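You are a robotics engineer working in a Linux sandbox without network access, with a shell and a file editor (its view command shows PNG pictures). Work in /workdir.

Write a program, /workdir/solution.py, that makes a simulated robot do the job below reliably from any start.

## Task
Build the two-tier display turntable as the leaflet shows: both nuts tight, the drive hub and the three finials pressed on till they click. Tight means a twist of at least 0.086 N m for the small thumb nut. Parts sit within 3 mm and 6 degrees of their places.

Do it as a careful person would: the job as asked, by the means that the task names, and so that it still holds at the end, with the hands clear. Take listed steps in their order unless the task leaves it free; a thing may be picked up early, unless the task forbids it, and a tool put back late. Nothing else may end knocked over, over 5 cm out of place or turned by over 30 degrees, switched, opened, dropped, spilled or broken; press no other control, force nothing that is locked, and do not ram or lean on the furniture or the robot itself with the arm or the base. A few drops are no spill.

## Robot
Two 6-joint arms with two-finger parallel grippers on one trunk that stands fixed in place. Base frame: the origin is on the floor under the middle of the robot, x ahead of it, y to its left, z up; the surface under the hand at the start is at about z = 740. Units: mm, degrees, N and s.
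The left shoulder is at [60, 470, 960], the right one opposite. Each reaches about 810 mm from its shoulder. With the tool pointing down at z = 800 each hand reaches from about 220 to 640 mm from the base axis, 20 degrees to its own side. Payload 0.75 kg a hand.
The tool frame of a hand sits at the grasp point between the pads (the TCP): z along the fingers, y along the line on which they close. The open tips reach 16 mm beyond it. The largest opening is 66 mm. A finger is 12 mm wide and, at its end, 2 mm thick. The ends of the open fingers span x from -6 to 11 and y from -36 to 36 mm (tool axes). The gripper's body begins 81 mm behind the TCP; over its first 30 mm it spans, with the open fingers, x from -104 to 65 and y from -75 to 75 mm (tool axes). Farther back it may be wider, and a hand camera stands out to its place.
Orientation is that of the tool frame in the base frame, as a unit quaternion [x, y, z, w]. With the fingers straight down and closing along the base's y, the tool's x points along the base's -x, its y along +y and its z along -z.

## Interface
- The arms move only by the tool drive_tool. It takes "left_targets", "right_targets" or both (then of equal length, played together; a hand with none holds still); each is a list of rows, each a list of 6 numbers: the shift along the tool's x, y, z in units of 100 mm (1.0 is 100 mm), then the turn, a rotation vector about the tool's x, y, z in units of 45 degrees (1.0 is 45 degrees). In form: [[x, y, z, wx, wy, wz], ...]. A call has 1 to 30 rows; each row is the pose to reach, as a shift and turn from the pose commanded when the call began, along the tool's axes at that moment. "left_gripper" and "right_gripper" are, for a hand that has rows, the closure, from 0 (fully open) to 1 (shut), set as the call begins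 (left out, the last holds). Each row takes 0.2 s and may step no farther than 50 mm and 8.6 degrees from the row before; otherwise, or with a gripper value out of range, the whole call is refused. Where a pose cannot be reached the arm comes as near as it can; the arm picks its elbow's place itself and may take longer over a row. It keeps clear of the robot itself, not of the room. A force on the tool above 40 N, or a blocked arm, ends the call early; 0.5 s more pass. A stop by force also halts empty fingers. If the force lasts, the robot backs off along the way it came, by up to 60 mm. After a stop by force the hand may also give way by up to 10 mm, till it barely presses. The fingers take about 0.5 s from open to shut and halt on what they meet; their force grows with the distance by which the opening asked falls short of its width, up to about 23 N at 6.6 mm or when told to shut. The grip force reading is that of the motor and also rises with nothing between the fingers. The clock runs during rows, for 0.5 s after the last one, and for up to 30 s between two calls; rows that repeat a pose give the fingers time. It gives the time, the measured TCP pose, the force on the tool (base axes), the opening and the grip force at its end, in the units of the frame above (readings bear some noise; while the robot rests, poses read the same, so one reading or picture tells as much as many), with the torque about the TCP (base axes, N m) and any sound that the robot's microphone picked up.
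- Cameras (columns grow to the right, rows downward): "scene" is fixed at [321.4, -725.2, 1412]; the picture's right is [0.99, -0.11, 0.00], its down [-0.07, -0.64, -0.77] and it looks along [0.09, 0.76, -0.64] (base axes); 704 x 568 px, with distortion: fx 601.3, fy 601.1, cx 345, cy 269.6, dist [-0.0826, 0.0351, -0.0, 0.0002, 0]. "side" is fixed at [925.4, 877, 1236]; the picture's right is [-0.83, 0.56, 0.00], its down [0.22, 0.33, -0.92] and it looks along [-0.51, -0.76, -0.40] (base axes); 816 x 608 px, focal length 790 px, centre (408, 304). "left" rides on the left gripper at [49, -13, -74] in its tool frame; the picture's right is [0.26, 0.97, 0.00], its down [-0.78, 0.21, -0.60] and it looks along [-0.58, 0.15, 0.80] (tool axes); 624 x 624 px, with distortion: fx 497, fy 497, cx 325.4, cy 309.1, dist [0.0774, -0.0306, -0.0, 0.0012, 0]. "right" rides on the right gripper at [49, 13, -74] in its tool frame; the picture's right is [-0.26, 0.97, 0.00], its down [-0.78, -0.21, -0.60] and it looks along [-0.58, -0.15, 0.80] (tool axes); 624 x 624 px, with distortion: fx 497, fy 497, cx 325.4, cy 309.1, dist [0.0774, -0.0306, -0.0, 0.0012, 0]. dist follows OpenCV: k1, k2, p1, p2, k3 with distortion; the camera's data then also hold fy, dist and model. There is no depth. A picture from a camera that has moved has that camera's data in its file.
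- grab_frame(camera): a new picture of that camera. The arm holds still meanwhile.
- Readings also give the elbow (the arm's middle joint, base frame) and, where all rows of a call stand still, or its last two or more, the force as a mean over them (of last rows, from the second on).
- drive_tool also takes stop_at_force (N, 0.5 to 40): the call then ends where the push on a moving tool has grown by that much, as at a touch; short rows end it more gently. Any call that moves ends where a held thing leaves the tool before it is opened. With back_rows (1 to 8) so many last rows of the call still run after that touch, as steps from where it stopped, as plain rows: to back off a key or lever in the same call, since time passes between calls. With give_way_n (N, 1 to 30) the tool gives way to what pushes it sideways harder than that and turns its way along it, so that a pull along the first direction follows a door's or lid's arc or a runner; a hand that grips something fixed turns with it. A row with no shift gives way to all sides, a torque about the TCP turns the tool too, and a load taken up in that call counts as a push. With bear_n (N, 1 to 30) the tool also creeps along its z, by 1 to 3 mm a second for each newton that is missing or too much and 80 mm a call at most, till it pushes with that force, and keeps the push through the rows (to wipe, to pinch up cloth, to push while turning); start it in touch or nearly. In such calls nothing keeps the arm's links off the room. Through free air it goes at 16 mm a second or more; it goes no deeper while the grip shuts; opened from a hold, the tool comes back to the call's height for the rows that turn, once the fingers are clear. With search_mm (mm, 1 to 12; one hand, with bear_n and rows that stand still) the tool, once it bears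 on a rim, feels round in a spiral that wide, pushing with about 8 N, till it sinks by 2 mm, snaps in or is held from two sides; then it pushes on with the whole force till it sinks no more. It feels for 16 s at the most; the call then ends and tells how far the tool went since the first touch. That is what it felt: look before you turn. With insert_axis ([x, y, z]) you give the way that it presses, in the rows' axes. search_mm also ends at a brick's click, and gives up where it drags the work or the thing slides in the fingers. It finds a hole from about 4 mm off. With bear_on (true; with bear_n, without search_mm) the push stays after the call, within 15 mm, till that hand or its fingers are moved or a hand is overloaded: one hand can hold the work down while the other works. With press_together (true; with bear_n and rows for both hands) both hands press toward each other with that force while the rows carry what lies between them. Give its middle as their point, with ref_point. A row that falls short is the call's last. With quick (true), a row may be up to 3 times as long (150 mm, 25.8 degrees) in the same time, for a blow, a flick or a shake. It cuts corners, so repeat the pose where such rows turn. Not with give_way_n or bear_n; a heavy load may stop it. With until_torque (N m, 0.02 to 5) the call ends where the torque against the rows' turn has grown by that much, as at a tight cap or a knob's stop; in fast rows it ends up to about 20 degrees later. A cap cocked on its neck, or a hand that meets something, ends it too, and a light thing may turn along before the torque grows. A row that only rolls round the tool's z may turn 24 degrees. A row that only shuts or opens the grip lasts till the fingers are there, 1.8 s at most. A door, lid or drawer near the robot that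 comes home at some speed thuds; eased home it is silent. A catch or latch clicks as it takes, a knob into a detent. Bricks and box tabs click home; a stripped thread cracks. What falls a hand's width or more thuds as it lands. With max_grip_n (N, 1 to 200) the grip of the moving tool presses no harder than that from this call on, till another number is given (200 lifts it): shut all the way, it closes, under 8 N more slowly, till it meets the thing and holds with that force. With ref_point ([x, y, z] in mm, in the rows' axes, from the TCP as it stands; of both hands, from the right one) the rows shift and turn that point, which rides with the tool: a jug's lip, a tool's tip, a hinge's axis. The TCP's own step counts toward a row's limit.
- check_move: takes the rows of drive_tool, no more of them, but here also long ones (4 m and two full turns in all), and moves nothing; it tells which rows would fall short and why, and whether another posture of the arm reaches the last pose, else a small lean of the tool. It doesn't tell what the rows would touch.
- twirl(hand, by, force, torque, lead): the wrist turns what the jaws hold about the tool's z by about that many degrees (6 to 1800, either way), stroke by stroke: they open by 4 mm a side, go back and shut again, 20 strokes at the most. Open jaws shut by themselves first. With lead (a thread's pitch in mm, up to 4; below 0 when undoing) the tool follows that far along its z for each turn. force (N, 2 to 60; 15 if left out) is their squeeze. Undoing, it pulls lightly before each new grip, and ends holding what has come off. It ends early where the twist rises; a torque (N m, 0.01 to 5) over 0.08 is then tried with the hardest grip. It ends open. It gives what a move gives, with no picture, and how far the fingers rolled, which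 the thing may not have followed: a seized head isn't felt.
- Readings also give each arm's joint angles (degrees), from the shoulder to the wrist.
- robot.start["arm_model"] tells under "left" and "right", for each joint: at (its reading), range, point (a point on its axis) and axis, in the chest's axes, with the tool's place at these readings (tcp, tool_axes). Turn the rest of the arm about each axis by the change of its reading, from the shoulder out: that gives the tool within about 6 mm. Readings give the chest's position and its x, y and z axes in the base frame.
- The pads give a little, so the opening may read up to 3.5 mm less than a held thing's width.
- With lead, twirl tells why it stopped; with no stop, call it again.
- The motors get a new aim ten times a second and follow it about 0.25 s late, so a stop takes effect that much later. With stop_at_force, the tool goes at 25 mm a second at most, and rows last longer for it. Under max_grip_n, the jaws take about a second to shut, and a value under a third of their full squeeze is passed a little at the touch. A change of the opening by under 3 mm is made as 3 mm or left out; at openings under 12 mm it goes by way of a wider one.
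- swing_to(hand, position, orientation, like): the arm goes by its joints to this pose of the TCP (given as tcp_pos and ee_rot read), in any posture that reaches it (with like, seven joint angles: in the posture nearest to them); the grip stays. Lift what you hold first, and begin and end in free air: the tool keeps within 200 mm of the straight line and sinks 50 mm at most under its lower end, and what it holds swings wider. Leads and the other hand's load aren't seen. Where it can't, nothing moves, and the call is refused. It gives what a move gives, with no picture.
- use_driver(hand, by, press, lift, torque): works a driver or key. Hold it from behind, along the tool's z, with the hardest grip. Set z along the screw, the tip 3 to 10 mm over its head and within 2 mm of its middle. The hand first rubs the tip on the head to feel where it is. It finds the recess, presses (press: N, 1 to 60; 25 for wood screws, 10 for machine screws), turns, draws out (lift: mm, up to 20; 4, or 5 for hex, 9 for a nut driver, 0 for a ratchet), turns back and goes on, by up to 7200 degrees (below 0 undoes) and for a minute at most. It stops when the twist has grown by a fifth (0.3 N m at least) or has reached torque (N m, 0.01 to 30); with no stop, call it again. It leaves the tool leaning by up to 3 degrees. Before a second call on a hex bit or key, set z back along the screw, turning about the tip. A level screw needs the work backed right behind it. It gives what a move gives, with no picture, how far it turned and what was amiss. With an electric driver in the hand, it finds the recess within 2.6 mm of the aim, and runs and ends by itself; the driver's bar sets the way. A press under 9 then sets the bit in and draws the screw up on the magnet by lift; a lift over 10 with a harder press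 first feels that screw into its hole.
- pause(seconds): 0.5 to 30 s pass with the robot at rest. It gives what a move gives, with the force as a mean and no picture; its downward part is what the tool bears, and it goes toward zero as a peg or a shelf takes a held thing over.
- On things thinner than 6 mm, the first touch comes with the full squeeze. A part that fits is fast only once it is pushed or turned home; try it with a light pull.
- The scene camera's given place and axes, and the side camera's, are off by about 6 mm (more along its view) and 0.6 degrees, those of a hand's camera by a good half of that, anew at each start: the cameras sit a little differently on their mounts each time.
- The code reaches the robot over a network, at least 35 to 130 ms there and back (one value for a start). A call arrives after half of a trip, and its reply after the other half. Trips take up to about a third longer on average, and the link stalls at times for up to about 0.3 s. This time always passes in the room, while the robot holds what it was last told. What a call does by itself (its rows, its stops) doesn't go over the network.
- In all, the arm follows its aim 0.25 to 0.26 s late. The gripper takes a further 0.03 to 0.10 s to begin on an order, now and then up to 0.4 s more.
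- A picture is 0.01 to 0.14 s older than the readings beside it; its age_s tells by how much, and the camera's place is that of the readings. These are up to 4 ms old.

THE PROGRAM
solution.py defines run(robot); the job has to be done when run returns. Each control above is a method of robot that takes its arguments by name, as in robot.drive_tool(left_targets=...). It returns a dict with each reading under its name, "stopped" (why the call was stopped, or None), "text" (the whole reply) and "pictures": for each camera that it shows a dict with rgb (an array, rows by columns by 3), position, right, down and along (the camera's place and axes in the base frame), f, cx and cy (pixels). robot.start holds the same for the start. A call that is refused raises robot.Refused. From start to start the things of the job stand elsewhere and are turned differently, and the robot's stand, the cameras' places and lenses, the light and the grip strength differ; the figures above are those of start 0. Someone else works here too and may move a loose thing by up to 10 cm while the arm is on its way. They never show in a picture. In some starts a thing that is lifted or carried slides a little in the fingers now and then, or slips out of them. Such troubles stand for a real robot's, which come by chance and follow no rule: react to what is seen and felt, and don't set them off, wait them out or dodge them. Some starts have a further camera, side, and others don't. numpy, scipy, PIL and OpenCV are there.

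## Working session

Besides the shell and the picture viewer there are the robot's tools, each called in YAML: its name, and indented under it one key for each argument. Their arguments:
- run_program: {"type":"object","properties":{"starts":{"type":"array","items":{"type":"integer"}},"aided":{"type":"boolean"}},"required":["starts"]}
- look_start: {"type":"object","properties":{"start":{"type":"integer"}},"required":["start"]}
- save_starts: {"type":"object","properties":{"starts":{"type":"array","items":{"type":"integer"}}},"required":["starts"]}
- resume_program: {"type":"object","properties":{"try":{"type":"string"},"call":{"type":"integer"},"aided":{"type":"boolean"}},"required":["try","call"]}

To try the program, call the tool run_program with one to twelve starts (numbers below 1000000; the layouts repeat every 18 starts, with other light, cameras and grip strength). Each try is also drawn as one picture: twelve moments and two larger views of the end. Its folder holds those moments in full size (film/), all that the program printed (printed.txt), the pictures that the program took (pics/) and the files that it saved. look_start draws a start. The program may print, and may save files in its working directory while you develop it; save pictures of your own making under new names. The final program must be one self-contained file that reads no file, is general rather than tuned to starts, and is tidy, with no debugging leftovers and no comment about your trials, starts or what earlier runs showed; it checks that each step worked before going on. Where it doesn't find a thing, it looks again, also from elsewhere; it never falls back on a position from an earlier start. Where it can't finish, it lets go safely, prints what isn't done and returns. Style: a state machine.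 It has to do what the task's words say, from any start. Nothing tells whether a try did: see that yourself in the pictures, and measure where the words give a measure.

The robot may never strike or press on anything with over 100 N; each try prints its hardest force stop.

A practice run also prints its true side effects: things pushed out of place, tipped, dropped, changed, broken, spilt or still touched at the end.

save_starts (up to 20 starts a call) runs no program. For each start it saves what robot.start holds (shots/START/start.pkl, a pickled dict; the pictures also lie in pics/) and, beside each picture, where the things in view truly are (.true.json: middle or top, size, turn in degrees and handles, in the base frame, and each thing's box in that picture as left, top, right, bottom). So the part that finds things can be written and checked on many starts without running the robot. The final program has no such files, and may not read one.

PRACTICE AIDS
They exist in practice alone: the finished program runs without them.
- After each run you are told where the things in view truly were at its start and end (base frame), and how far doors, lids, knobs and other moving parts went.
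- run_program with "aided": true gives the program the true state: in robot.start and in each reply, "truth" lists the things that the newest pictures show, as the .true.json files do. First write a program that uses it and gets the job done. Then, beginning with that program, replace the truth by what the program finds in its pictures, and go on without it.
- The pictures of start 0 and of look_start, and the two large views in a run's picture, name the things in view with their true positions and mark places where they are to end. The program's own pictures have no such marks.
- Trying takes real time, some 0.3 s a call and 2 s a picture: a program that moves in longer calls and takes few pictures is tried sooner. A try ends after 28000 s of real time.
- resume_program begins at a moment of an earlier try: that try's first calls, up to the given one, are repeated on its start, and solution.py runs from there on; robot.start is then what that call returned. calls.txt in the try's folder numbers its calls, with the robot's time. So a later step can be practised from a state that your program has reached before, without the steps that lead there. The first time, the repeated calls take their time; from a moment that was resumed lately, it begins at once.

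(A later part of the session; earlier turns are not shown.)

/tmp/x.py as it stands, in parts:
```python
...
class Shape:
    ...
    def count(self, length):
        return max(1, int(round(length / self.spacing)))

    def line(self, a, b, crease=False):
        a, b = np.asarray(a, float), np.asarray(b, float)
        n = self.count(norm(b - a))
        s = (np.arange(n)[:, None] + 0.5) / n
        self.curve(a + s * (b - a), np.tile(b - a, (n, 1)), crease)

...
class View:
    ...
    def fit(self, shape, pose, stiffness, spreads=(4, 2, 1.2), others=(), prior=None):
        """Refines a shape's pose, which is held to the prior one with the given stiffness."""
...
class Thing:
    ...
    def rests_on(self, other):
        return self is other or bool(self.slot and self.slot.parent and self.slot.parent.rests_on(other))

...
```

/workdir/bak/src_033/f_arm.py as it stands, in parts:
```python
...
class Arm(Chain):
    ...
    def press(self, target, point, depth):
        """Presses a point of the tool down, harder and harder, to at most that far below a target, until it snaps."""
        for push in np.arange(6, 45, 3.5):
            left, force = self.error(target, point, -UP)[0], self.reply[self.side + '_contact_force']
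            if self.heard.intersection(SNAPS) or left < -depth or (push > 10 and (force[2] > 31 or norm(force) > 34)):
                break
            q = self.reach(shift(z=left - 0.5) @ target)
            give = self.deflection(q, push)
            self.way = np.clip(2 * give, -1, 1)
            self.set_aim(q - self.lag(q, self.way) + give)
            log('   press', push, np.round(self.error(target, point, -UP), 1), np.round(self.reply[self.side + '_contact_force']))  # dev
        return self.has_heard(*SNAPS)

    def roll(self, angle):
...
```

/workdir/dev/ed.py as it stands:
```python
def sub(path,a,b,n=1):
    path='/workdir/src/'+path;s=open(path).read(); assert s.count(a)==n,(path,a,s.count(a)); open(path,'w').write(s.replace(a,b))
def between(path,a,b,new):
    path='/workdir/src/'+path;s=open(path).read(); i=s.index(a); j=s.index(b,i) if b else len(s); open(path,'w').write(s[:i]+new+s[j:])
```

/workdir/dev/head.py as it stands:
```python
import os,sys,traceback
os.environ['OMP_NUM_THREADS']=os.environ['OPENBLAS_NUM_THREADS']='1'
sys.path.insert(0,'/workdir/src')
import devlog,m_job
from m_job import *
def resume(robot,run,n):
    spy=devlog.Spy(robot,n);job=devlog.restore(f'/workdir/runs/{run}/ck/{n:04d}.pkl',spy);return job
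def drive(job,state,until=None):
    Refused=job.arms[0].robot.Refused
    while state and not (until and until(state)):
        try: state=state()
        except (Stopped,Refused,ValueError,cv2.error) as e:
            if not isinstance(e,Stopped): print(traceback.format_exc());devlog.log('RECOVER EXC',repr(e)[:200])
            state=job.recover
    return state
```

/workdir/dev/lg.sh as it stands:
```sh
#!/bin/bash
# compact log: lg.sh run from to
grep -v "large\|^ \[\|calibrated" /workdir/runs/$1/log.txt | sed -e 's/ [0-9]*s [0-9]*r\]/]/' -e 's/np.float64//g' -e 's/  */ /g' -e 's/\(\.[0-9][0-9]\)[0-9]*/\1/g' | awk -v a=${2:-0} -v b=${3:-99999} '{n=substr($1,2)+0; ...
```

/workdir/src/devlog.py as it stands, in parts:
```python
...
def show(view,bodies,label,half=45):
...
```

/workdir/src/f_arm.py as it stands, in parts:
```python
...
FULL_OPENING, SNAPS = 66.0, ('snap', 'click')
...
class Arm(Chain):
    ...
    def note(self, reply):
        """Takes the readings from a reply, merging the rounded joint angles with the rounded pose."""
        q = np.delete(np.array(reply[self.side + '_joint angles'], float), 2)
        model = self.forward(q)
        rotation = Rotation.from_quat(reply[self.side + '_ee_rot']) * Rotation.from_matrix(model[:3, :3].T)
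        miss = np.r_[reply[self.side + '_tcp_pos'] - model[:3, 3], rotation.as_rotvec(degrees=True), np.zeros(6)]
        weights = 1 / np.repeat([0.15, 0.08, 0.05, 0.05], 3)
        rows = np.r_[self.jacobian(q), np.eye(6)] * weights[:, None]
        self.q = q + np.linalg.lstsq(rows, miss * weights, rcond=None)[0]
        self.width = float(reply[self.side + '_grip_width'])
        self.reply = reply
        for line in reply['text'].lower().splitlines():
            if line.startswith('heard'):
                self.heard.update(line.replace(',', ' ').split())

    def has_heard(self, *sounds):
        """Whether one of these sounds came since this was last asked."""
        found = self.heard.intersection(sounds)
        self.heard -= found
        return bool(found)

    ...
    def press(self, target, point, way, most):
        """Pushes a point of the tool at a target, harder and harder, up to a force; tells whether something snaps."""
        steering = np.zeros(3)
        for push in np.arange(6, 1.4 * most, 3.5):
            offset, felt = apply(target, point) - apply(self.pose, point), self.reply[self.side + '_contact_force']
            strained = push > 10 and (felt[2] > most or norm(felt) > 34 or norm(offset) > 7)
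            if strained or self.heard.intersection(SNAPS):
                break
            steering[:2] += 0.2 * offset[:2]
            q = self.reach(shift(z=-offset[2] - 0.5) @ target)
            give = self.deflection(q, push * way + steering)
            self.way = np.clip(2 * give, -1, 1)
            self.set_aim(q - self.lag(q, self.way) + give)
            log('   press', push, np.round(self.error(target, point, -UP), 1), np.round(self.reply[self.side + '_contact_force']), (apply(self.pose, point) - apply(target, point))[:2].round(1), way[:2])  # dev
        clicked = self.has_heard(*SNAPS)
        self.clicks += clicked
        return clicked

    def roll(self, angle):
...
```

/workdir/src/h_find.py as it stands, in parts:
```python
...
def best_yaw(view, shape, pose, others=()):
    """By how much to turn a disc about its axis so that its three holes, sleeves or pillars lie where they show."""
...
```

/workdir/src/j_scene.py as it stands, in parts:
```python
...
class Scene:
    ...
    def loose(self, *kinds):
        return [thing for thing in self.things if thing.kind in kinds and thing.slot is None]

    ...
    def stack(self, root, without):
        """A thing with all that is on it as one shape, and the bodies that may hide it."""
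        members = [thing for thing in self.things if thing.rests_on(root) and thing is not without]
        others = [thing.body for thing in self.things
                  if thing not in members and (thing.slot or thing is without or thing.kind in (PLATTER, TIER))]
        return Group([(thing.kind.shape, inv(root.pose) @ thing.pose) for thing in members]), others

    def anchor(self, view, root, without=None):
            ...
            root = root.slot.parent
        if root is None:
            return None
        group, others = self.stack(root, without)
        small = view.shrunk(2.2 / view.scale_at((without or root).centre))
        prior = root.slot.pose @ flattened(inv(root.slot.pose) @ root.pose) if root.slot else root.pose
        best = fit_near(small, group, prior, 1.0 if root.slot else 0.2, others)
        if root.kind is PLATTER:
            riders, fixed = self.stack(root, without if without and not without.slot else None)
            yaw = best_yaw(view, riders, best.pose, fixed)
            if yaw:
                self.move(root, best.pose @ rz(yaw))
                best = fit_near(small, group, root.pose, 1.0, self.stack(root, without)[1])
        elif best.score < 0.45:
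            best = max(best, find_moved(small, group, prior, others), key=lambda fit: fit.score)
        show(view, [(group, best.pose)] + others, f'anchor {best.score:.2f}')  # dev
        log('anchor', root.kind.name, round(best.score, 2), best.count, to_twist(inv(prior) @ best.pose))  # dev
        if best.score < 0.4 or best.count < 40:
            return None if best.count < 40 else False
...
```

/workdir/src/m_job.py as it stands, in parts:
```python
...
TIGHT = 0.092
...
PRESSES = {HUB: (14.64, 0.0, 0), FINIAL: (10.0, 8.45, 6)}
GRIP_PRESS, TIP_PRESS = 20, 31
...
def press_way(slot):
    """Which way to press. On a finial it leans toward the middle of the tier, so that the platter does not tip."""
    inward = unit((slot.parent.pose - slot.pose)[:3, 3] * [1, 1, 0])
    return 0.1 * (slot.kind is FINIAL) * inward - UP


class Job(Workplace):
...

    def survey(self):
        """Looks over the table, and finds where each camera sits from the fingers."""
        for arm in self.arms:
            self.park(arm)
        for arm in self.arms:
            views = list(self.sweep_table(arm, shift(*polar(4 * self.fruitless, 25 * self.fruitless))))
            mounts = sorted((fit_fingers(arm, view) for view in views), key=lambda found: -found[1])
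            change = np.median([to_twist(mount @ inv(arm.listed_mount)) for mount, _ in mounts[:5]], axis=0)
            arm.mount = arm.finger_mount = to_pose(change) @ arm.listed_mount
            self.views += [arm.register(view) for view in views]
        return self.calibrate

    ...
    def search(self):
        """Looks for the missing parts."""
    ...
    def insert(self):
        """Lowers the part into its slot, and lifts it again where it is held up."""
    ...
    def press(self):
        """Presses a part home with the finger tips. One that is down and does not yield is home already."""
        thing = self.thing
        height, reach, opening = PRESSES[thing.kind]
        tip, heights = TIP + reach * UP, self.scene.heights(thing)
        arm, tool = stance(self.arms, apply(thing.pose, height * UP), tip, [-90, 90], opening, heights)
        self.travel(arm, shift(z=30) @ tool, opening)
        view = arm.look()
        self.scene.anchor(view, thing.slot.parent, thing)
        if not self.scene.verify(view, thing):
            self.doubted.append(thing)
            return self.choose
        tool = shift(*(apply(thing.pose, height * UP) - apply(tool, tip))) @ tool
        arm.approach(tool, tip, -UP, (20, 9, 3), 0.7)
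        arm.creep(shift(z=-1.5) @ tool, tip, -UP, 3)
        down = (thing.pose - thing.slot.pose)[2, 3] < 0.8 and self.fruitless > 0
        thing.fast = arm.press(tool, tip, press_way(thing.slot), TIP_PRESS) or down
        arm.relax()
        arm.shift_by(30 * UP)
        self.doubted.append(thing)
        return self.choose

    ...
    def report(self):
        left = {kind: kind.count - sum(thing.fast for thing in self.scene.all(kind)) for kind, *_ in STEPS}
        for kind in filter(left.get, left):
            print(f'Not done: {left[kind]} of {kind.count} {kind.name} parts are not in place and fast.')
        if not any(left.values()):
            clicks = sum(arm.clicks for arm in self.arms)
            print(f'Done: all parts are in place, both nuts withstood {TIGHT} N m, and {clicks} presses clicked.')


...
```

```bash
cd /workdir && sed -n '/^def best_yaw/,/^def fit_near/p' src/h_find.py; sed -n '1,/def relocate/p' src/j_scene.py | sed -n '1,110p'; sed -n '/^class Slot/,/^class Ground/p' src/g_world.py; sed -n '/^class Thing/,/^class Slot/p' src/g_world.py | head -30
```

```text
def best_yaw(view, shape, pose, others=()):
    """By how much to turn a disc about its axis so that its three holes, sleeves or pillars lie where they show."""
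    coarse = view.shrunk(1.4 / view.scale_at(pose[:3, 3]))

    def agreement(yaw):
        edges = coarse.edges(shape, pose @ rz(yaw), others)
        marks = np.abs(np.linalg.norm(edges.points[:, :2], axis=1) - PILLAR_RADIUS) < 10
        return coarse.agreement(edges, pose @ rz(yaw))[marks] if marks.any() else np.zeros(1)

    here = agreement(0)
    if here.mean() > 0.42 and len(here) > 20:
        return 0.0
    gain, yaw = max(((agreement(yaw) - 0.25).sum(), yaw) for yaw in np.arange(-60, 60, 1.5))
    log('   yaw', round(here.mean(), 2), len(here), yaw, round(gain, 1), agreement(yaw).mean().round(2))  # dev
    return yaw if gain > max((here - 0.25).sum(), 0) + 5 else 0.0


def fit_large(view, kind, guess, reach, others=()):
    """A large thing in a view, from a guess that may be off by some pixels and, at first, in size."""
    best = None
    for nearer in (0, 12, -12, 24, -24):
        towards = unit(view.pose[:3, 3] - guess[:3, 3]) * nearer
        pose = view.slide(kind.shape, shift(*towards) @ guess, reach, others)[0]
        loose = doubt(pose, [20, 20, 20, 6, 6, 6])
        pose = view.fit(kind.shape, pose, loose, (10, 8, 6, 4, 3, 2, 1.5), others).pose
        if kind is not BASE:
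            pose = pose @ rz(best_yaw(view, kind.shape, pose, others))
        fit = view.fit(kind.shape, pose, loose, (3, 1.5, 1.2), others)
        if best is None or fit.score > best.score:
            best = fit
        if best.score > 0.55:
            break
    return best


def fit_near(view, shape, pose, up, others):
from i_spot import *  # dev

# ---------------------------------------------------------------------------
# What is known of the table
# ---------------------------------------------------------------------------

PARTS = (MOTOR, NUT, HUB, BRACKET, ROLLER, PLATTER, PILLAR, TIER, FINIAL)


class Scene:
    """The things that were found, those that were lost from the build, false sightings, and grasps that failed."""

    def __init__(self):
        self.ground, self.things, self.lost, self.phantoms, self.failures = Ground(), [], [], [], []

    @property
    def floor(self):
        return self.ground.floor

    def all(self, kind):
        return [thing for thing in self.things if thing.kind is kind]

    def missing(self):
        return [kind for kind in PARTS if len(self.all(kind)) < kind.count]

    def loose(self, *kinds):
        return [thing for thing in self.things if thing.kind in kinds and thing.slot is None]

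    def placed(self, kind):
        return [thing for thing in self.all(kind) if thing.slot]

    def bears(self, thing):
        return any(other.slot and other.slot.parent is thing for other in self.things)

    def open_slots(self, kind):
        filled = [thing.slot for thing in self.things]
        return [slot for thing in self.things if thing.slot for slot in thing.slots
                if slot.kind is kind and slot not in filled]

    def empty_seats(self, kind, without=None):
        """The slots of the empty fixtures for a kind of part."""
        seat, inside, _ = SEATS.get(kind, (None,) * 3)
        return [Slot(kind, fixture, inside, 13, False) for fixture in self.all(seat)
                if not self.taken(kind, fixture.pose @ inside, without)]

    def fixture_of(self, thing):
        """The fixture in which a part is laid out, or None."""
        return next((slot.parent for slot in self.empty_seats(thing.kind, thing)
                     if np.less(thing.kind.miss(thing.pose, slot.pose), (3, 8)).all()), None)

    def move(self, thing, pose):
        """Gives a thing a new pose; what sits on it goes along."""
        for other in self.things:
            if other.slot and other.slot.parent is thing:
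                self.move(other, pose @ inv(thing.pose) @ other.pose)
        thing.pose = pose

    def heights(self, *without):
        """The map of heights without some things. Lost parts stay in it until they are found."""
        self.lost = [thing for thing in self.lost if thing.kind in self.missing()]
        return Heights([thing for thing in self.things + self.lost if thing not in without], self.ground, *without[:1])

    def ahead(self, kind):
        """This scene with the build as it will stand when a kind of part has its turn."""
        future = copy(self)
        future.things = list(self.things)
        for earlier in PARTS[:PARTS.index(kind)]:
            for slot in future.open_slots(earlier):
                future.things.append(Thing(earlier, slot.pose))
                future.things[-1].slot = slot
        return future

    def around(self, view, point, radius, without=()):
        """The bodies that may hide something near a point, or lie close behind it."""
        ray = unit(point - view.pose[:3, 3])
        return [thing.body for thing in self.things if thing not in without
                and norm(np.cross(thing.centre - point, ray)) < thing.kind.shape.radius + radius]

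    def level_at(self, view, uv):
        """The level of the surface on which a small part lies that shows at these pixels."""
        for kind, top, radius in ((TIER, 4.9, 66), (PLATTER, 5, 90), (BASE, 0, 95)):
            for thing in self.all(kind):
                spot = apply(inv(thing.pose), view.on_level(uv, thing.pose[2, 3] + top + 8))[:2]
                if np.linalg.norm(spot, np.inf if kind is BASE else 2) < radius:
                    return apply(thing.pose, [*spot, top])[2]
        return self.floor - MAT * (self.ground.inset(view.on_level(uv, self.floor + 4)) < 0)

    def add(self, kind, pose, vague=False):
        if kind in SEATED:
            kind = SEATED[kind]
            seat, inside, _ = SEATS[kind]
            if not any(norm(thing.pose[:2, 3] - pose[:2, 3]) < 10 for thing in self.all(seat)):
                self.things.append(Thing(seat, pose))
            pose = pose @ inside
        self.things.append(Thing(kind, pose))
        self.things[-1].vague = vague
        log('found', kind.name, 'VAGUE' * vague, self.things[-1].centre.round(), to_twist(pose)[3:].round())  # dev

    def forget(self, thing):
        self.lost += [other for other in self.things if other.rests_on(thing) and other.slot]
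        self.things = [other for other in self.things if not other.rests_on(thing)]

    def scan(self, fresh, views, lenient):
        """Looks for the missing parts in the fresh ones of some views; if lenient, faint sightings count too."""
        for kind in self.missing():
            for slot in self.open_slots(kind) + self.empty_seats(kind):
                fit = confirm(views, kind, slot.pose, self.around(views[-1], slot.pose[:3, 3], 50))
                if fit.score > kind.faint + 0.12 and kind in self.missing() and not self.taken(kind, fit.pose):
                    self.add(kind, fit.pose)
                    if slot.final:
class Slot:
    """A place for a part, fixed to a parent thing (or None: on the mat); final ones belong to the build."""

    def __init__(self, kind, parent, offset, entry, final=True):
        self.kind, self.parent, self.offset, self.entry, self.final = kind, parent, offset, entry, final

    @property
    def leeway(self):
        """How high above its place a part may seem to stand and still be in it."""
        return STANDS_PROUD.get(self.kind, min(2.6, self.entry - 3.5))

    @property
    def pose(self):
        return self.offset if self.parent is None else self.parent.pose @ self.offset


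class Thing:
    """A part or a fixture at a pose, with the slot in which it sits and those that it offers."""

    def __init__(self, kind, pose):
        self.kind, self.pose, self.slot, self.mapped = kind, pose, None, None
        self.slots = [Slot(part, self, offset, entry) for part, parent, offsets, entry in STEPS
                      if parent is kind for offset in offsets]
        self.fast, self.vague, self.assessed = False, False, None

    def rests_on(self, other):
        return self is other or bool(self.slot and self.slot.parent and self.slot.parent.rests_on(other))

    @property
    def centre(self):
        return apply(self.pose, self.kind.shape.centre)

    @property
    def bottom(self):
        return apply(self.pose, self.kind.shape.corners)[:, 2].min()

    @property
    def body(self):
        return self.kind.shape, self.pose

    def relief(self):
        """The map cells around the thing, and its height over each."""
        if self.mapped is None or self.mapped[0] is not self.pose:
            corners = apply(self.pose, self.kind.shape.corners)[:, :2] - MAP_CORNER
            low, high = (np.clip(c, 0, MAP_SIZE).astype(int) for c in (corners.min(0), corners.max(0) + 2))
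            x, y = np.mgrid[low[0]:high[0], low[1]:high[1]] + MAP_CORNER[:, None, None]
            eye = self.centre + 2e4 * UP
            rays = unit(np.c_[x.ravel(), y.ravel(), np.full(x.size, self.centre[2])] - eye)
            distance = self.kind.shape.cast(apply(inv(self.pose), eye), rays @ self.pose[:3, :3])[0]
            heights = np.maximum(eye[2] + distance * rays[:, 2], 0).reshape(x.shape)
            self.mapped = self.pose, np.s_[low[0]:high[0], low[1]:high[1]], heights
        return self.mapped[1:]


class Ground:
class Thing:
    """A part or a fixture at a pose, with the slot in which it sits and those that it offers."""

    def __init__(self, kind, pose):
        self.kind, self.pose, self.slot, self.mapped = kind, pose, None, None
        self.slots = [Slot(part, self, offset, entry) for part, parent, offsets, entry in STEPS
                      if parent is kind for offset in offsets]
        self.fast, self.vague, self.assessed = False, False, None

    def rests_on(self, other):
        return self is other or bool(self.slot and self.slot.parent and self.slot.parent.rests_on(other))

    @property
    def centre(self):
        return apply(self.pose, self.kind.shape.centre)

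    @property
    def bottom(self):
        return apply(self.pose, self.kind.shape.corners)[:, 2].min()

    @property
    def body(self):
        return self.kind.shape, self.pose

    def relief(self):
        """The map cells around the thing, and its height over each."""
        if self.mapped is None or self.mapped[0] is not self.pose:
            corners = apply(self.pose, self.kind.shape.corners)[:, :2] - MAP_CORNER
            low, high = (np.clip(c, 0, MAP_SIZE).astype(int) for c in (corners.min(0), corners.max(0) + 2))
            x, y = np.mgrid[low[0]:high[0], low[1]:high[1]] + MAP_CORNER[:, None, None]
```

```bash
cd /workdir && for d in runs/03[4-7]_* runs/04[23]_*; do [ -f $d/log.txt ] && awk -v d=$(basename $d) '/\] yaw /{y=$0; getline; if ($4=="anchor") {split(y,a," "); if (a[7]+0!=0) print d, a[1], a[5],a[6],a[7],a[8],a[9], prev; else z++}} {prev=$4} END{if(z) print d, "zero", z}' $d/log.txt; done | tr '\n' ';'
```

```text
(no output)
```

```bash
cd /workdir && python - <<'EOF'
import re,glob
for f in sorted(glob.glob('runs/*/log.txt')):
    L=open(f).read().splitlines();out=[];z=0;plan=''
    for i,l in enumerate(L[:-1]):
        if '] plan' in l: plan=l.split()[4]
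        m=re.search(r'^\[(\d+).*\]\s+yaw (.*)',l)
        if m and 'anchor' in L[i+1]:
            t=float(L[i+1].rstrip(']').split()[-1])
            if abs(t)>2.5: out.append(f"{m[1]} {plan} {m[2]} ->{t} {'HELD'*('held' in L[i-1])}")
            else: z+=1
    if out or z: print(f[5:-8],z,'; '.join(out))
EOF
sed -n '/def stack/,/def anchor/p' src/j_scene.py; sed -n '/def scan/,/def relocate/p' src/j_scene.py
```

```text
031_start11 1 
031_start3 1 
034_start0 12 
034_start13 9 
034_start5 24 
034_start9 11 
036_start19 12 
036_start23 11 
036_start28 13 
036_start33 9 
036_start34 14 
036_start35 9 1112 finial 0.4 103 -3.0 47.3 0.77 ->-2.98 
037_start20 12 
037_start21 11 
037_start22 13 
037_start24 10 
037_start46 10 
037_start53 7 
042_start31 11 
042_start32 14 
042_start36 20 
042_start39 8 
042_start40 12 
042_start41 16 
042_start44 10 
043_start37 13 
043_start38 11 
043_start47 11 
043_start48 14 1092 finial 0.26 16 13.5 5.8 0.7 ->12.94 HELD; 1116 finial 0.25 245 -13.5 39.6 0.43 ->-13.84 ; 1122 finial 0.25 107 13.5 34.4 0.5 ->13.4 ; 1144 finial 0.24 264 -13.5 67.7 0.51 ->-13.44 ; 1152 finial 0.26 119 13.5 30.7 0.49 ->12.84 ; 1177 finial 0.23 280 -13.5 74.0 0.53 ->-13.89 ; 1183 finial 0.2 110 13.5 38.3 0.53 ->12.68 
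043_start49 8 
043_start50 11 
043_start51 14 
043_start52 14 
    def stack(self, root, without):
        """A thing with all that is on it as one shape, and the bodies that may hide it."""
        members = [thing for thing in self.things if thing.rests_on(root) and thing is not without]
        others = [thing.body for thing in self.things
                  if thing not in members and (thing.slot or thing is without or thing.kind in (PLATTER, TIER))]
        return Group([(thing.kind.shape, inv(root.pose) @ thing.pose) for thing in members]), others

    def anchor(self, view, root, without=None):
    def scan(self, fresh, views, lenient):
        """Looks for the missing parts in the fresh ones of some views; if lenient, faint sightings count too."""
        for kind in self.missing():
            for slot in self.open_slots(kind) + self.empty_seats(kind):
                fit = confirm(views, kind, slot.pose, self.around(views[-1], slot.pose[:3, 3], 50))
                if fit.score > kind.faint + 0.12 and kind in self.missing() and not self.taken(kind, fit.pose):
                    self.add(kind, fit.pose)
                    if slot.final:
                        self.seat(self.things[-1], slot)
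        for kind in (PLATTER, TIER):
            for level in [self.floor + 10] + [slot.pose[2, 3] for slot in self.open_slots(kind)]:
                sighting = find_large(fresh, kind, level) if kind in self.missing() else None
                if sighting and self.ground.covers(sighting[1].pose[:3, 3]):
                    self.add(kind, sighting[1].pose)
        faint = []
        for colour, view in product(PATCH_AREAS, fresh):
            faint += self.scan_view(view, views, colour) if self.wanted(colour) else []
        for _, kind, pose in sorted(faint, key=lambda option: -option[0]) if lenient else ():
            refuted = sum(norm(spot[:2] - apply(pose, kind.shape.centre)[:2]) < 12 for spot in self.phantoms) > 1
            if SEATED.get(kind, kind) in self.missing() and not self.taken(kind, pose) and not refuted:
                self.add(kind, pose, True)

    def wanted(self, colour):
        return [kind for kind in SMALL_KINDS if kind.colour == colour and SEATED.get(kind, kind) in self.missing()]

    def coloured(self, colour):
        alike = {'grey', 'steel'} if colour in ('grey', 'steel') else {colour}
        return [thing.body for thing in self.things if alike.intersection(thing.kind.shape.colours)]

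    def scan_view(self, view, views, colour):
        """Adds the parts of a colour that show well in a view, and tells those that show faintly."""
        faint = []
        for uv in patches(view, colour, self.floor + 30, view.uncovered(self.coloured(colour), 3)):
            level, options = self.level_at(view, uv), []
            others = self.around(view, view.on_level(uv, level + 15), 50)
            on_mat = level == self.floor and self.ground.inset(view.on_level(uv, level + 10)) > 10
            for kind in [kind for kind in SMALL_KINDS if kind.colour == colour]:
                for number, fit in enumerate(identify(view, kind, lambda z: view.on_level(uv, level + z), others)):
                    if fit.score > 0.2 and not self.taken(kind, fit.pose) and self.ground.covers(fit.pose[:3, 3]):
                        fit = confirm(views, kind, fit.pose, others, 0.7 if on_mat else 10)
                        usual = number == 0 and kind not in SEATS
                        options.append((fit.rank * (1 if usual else 0.8), kind, fit, usual))
            if not options:
                continue
            _, kind, fit, usual = max(options, key=lambda option: option[0])
            if fit.score > 0.2: log('  patch', view.number, [(k.name, round(float(f.score), 2), round(float(r), 2)) for r, k, f, _ in options], fit.pose[:3, 3].round())  # dev
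            if fit.score > 0.5 and fit.rank > 0.36 and kind in self.wanted(colour):
                self.add(kind, fit.pose, not (usual and on_mat))
            elif fit.score > 0.26:
                faint.append((fit.score, kind, fit.pose))
        return faint

    def study(self, views, thing):
        """Works out anew, from close views, which small part a thing is and how it lies; tells whether one shows."""
        self.things.remove(thing)
        colour, options = thing.kind.colour, []
        others = [other.body for other in self.things
                  if norm(other.centre - thing.centre) < other.kind.shape.radius + 90]
        point = triangulate(views, colour, apply(thing.pose, thing.kind.shape.painted), self.coloured(colour))
        guesses = [(kind, fit.pose) for kind, view in product(self.wanted(colour), views)
                   for fit in identify(view, kind, lambda z: point, others)]
        guesses.append((thing.kind, thing.pose))
        for kind, pose in guesses + [(kind, pose @ PILLAR_UPENDED) for kind, pose in guesses if kind is PILLAR]:
            for tilt, weight in ((0.7, 1), (15, 0.85)):
                fit = confirm(views, kind, confirm(views, kind, pose, others, tilt).pose, others, reach=0)
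                if fit.score > kind.faint and not self.taken(kind, fit.pose):
                    options.append((fit.rank * weight * (0.8 if kind in SEATS else 1), kind, fit.pose))
        log('study', thing.kind.name, thing.centre.round(), point.round(), [(k.name, round(float(r), 2), round(angle_between(p[:3, 2], UP))) for r, k, p in sorted(options, key=lambda o: -o[0])[:6]])  # dev
        if options:
            self.add(*max(options, key=lambda option: option[0])[1:])
            for view in views: show(view, [self.things[-1].body] + others, f'study{view.number}')  # dev
        return bool(options)

    def relocate(self, view, thing):
```

```bash
cd /workdir && export OMP_NUM_THREADS=1 && python - <<'EOF'
import sys;sys.path.insert(0,'dev')
from ed import *
sub('h_find.py','''def best_yaw(view, shape, pose, others=()):
    """By how much to turn a disc about its axis so that its three holes, sleeves or pillars lie where they show."""
''','''def best_yaw(view, shape, pose, others=(), least_gain=5):
    """By how much to turn a disc about its axis so that its three holes, sleeves or pillars lie where they show.

    A turn has to make least_gain more edge samples fit.
    """
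''')
sub('h_find.py',"max((here - 0.25).sum(), 0) + 5 else","max((here - 0.25).sum(), 0) + least_gain else")
sub('j_scene.py','''        """A thing with all that is on it as one shape, and the bodies that may hide it."""
        members = [thing for thing in self.things if thing.rests_on(root) and thing is not without]
''','''        """A thing with all that is fast on it as one shape, and the bodies that may hide it."""
        members = [thing for thing in self.things
                   if thing is root or thing.fast and thing.rests_on(root) and thing is not without]
''')
sub('j_scene.py','''            riders, fixed = self.stack(root, without if without and not without.slot else None)
            yaw = best_yaw(view, riders, best.pose, fixed)
''','''            yaw = best_yaw(view, group, best.pose, others, 16)
''')
sub('f_arm.py',"        clicked = self.has_heard(*SNAPS)\n        self.clicks += clicked\n        return clicked\n","        return self.has_heard(*SNAPS)\n")
sub('f_arm.py','''                self.heard.update(line.replace(',', ' ').split())
''','''                sounds = line.replace(',', ' ').split()
                self.heard.update(sounds)
                self.clicks += sum(sound in SNAPS for sound in sounds) - sounds.count('pop')
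''')
sub('m_job.py','''        """Presses a part home with the finger tips. One that is down and does not yield is home already."""
''','''        """Presses a part home with the finger tips.

        One that is down and does not yield is home already if a click was heard that no other part accounts for.
        """
''')
sub('m_job.py','''        down = (thing.pose - thing.slot.pose)[2, 3] < 0.8 and self.fruitless > 0
        thing.fast = arm.press(tool, tip, press_way(thing.slot), TIP_PRESS) or down
''','''        down = (thing.pose - thing.slot.pose)[2, 3] < 0.8 and self.fruitless > 0
        spare_click = self.clicks > sum(other.fast for other in self.scene.things if other.kind in PRESSES)
        thing.fast = arm.press(tool, tip, press_way(thing.slot), TIP_PRESS) or down and spare_click
        self.unsure = not thing.fast
''')
sub('m_job.py','''    def survey(self):
''','''    @property
    def clicks(self):
        """How many parts were heard to click home, less those heard to pop loose."""
        return sum(arm.clicks for arm in self.arms)

    def survey(self):
''')
sub('m_job.py','''            clicks = sum(arm.clicks for arm in self.arms)
            print(f'Done: all parts are in place, both nuts withstood {TIGHT} N m, and {clicks} presses clicked.')''',
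'''            print(f'Done: all parts are in place, both nuts withstood {TIGHT} N m, and {self.clicks} parts clicked.')''')
EOF
python dev/build.py /tmp/x.py; ls runs/043_start48/ck | tail -16 | tr '\n' ' '
cat > solution.py <<'EOF'
import sys;sys.path.insert(0,'/workdir/dev')
from head import *
def run(robot):
    job=resume(robot,'043_start48',1114)
    drive(job,job.choose)
EOF
```

```text
unused: []
undefined: []
2757 lines
0402.pkl 0440.pkl 0477.pkl 0508.pkl 0542.pkl 0577.pkl 0651.pkl 0912.pkl 0947.pkl 1010.pkl 1043.pkl 1114.pkl 1142.pkl 1175.pkl 1202.pkl 1204.pkl 
```

resume_program:
  try: "043_start48"
  call: 1114

```text
start 48: the program ran to its end; ended at 1850 s after 200 calls; force stops 0; side effects: none; picture: runs/044_start48/film.png
truly, at the start (base frame, mm): green gear motor middle [530.0, -253.0, 764.0], turned 9.0 degrees; roller bracket middle [361.0, 131.0, 766.0], turned -31.0 degrees; orange roller middle [365.0, 35.0, 762.0], turned 170.0 degrees; roller bracket middle [385.0, 360.0, 766.0], turned 101.0 degrees; orange roller middle [365.0, -23.0, 762.0], turned 170.0 degrees; roller bracket middle [324.0, 421.0, 766.0], turned 123.0 degrees; orange roller middle [365.0, -81.0, 762.0], turned 170.0 degrees; roller bracket middle [516.0, 329.0, 766.0], turned -91.0 degrees; orange roller middle [365.0, -139.0, 762.0], turned 170.0 degrees; black platter middle [527.0, 544.0, 766.0], turned -19.0 degrees; pillar middle [505.0, 40.0, 788.0], turned -90.0 degrees; pillar middle [505.0, -10.0, 788.0], turned -90.0 degrees; pillar middle [505.0, -60.0, 788.0], turned -90.0 degrees; white upper tier middle [595.0, -120.0, 771.0], turned -90.0 degrees; small thumb nut middle [579.0, 41.0, 755.0], turned -40.0 degrees;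 small thumb nut middle [659.0, 168.0, 755.0], turned -170.0 degrees
truly, at the end (base frame, mm): green gear motor middle [490.0, 165.0, 779.0], turned -90.0 degrees; roller bracket middle [538.0, 143.0, 778.0], turned -45.0 degrees; orange roller middle [539.0, 239.0, 791.0], turned 136.0 degrees; roller bracket middle [538.0, 239.0, 778.0], turned 45.0 degrees; orange roller middle [539.0, 142.0, 791.0], turned -152.0 degrees; roller bracket middle [442.0, 239.0, 778.0], turned 135.0 degrees; orange roller middle [441.0, 143.0, 791.0], turned 135.0 degrees; roller bracket middle [441.0, 143.0, 778.0], turned -135.0 degrees; orange roller middle [442.0, 239.0, 791.0], turned 45.0 degrees; black platter middle [490.0, 190.0, 813.0], turned -121.0 degrees; pillar middle [445.0, 164.0, 848.0], turned -89.0 degrees; pillar middle [491.0, 242.0, 848.0], turned -78.0 degrees; pillar middle [535.0, 163.0, 848.0], turned -90.0 degrees; white upper tier middle [490.0, 190.0, 883.0], turned -1.0 degrees; small thumb nut middle [518.0, 177.0, 787.0], turned -114.0 degrees; small thumb nut middle [461.0, 177.0, 787.0], turned -124.0 degrees
Not done: 1 of 3 finial parts are not in place and fast.
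```

```bash
cd /workdir; d=$(ls runs | tail -1); bash dev/lg.sh $d 1114 2000 | cut -c1-200 | head -70
```

```text
[1116] anchor base 0.62 743 [-0.16 -0.56 0.05 0.02 -0.02 0.09]
[1116] yaw 0.04 165 -13.5 68.8 0.68
[1116] anchor platter 0.75 584 [ -0.17 0.07 0.64 0.06 0.17 -13.82]
[1116] gauge finial 0.79 24 [-0.18 -0.12 0.14] [-0.07 -0.28 -0. ]
[1116] gauge finial 0.02 45 [ 0.05 -0.03 -0.77] [-0. 0.09 -0. ]
[1116] gauge finial 0.77 43 [0.02 0.06 0.35] [-0.21 0.02 -0. ]
[1118] anchor base 0.69 780 [-0.13 0.24 0.13 0.02 -0.06 0.01]
[1118] anchor platter 0.64 640 [ 0.3 0.14 0.54 0.13 0.03 -0.1 ]
[1118] gauge finial 0.01 75 [0.01 0.08 2.63] [-0.1 -0.03 0. ]
[1120] anchor base 0.7 745 [ 0.19 0.28 -0.04 -0.03 0.09 0.04]
[1120] anchor platter 0.73 634 [-0.05 -0.14 0.46 -0. 0.11 0.62]
[1120] gauge finial 0.01 57 [-0.01 -0.01 3.9 ] [0.01 0.01 0. ]
[1122] anchor platter 0.74 207 [-0. -0.49 0.32 0.1 0.23 -0.05]
[1122] gauge finial 0.02 42 [-0.1 -0. -0.64] [ 0.08 -0.12 -0. ]
[1124] anchor platter 0.7 172 [-0.2 -0.08 0.5 0.15 -0.02 -0.39]
[1124] gauge finial 0.01 42 [-0. -0.01 -0.47] [ 0.05 0.02 -0. ]
[1126] anchor platter 0.78 505 [0.16 0.41 0.43 0.08 0.09 0.21]
[1126] gauge finial 0.01 80 [0.05 0.03 3.35] [-0.05 0.13 -0. ]
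[1126] NOT SEATED False
[1126] LOSE finial [537. 170. 890.]
[1128] anchor base 0.7 796 [ 0.11 -0.78 0.18 -0.1 0.03 -0.11]
[1128] anchor platter 0.68 674 [-0.09 0.06 0.4 0.11 0.15 -0.13]
[1128] gauge finial 0.8 44 [-0.16 0.16 0.06] [0.18 0.07 0. ]
[1128] gauge finial 0.81 43 [0.04 0.06 0.06] [ 0.01 0.03 -0. ]
```

```bash
cd /workdir; ls; ls runs | tail -20; wc -l src/*; cat solution.py | head -40
```

```text
bak
dev
final.py
pics
runs
shots
solution.py
src
start0
042_start32
042_start36
042_start37
042_start38
042_start39
042_start40
042_start41
042_start42
042_start43
042_start44
042_start45
043_start37
043_start38
043_start47
043_start48
043_start49
043_start50
043_start51
043_start52
044_start48
      6 src/HEAD.txt
      0 src/__pycache__
    109 src/a_geom.py
    150 src/b_shape.py
    283 src/c_view.py
    282 src/d_parts.py
     72 src/devlog.py
     73 src/e_chain.py
    273 src/f_arm.py
    183 src/g_world.py
    193 src/h_find.py
    178 src/i_spot.py
    283 src/j_scene.py
    220 src/k_plan.py
    101 src/l_work.py
    464 src/m_job.py
   2870 total
import sys;sys.path.insert(0,'/workdir/dev')
from head import *
def run(robot):
    job=resume(robot,'043_start48',1114)
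    drive(job,job.choose)wc: src/__pycache__: Is a directory
```

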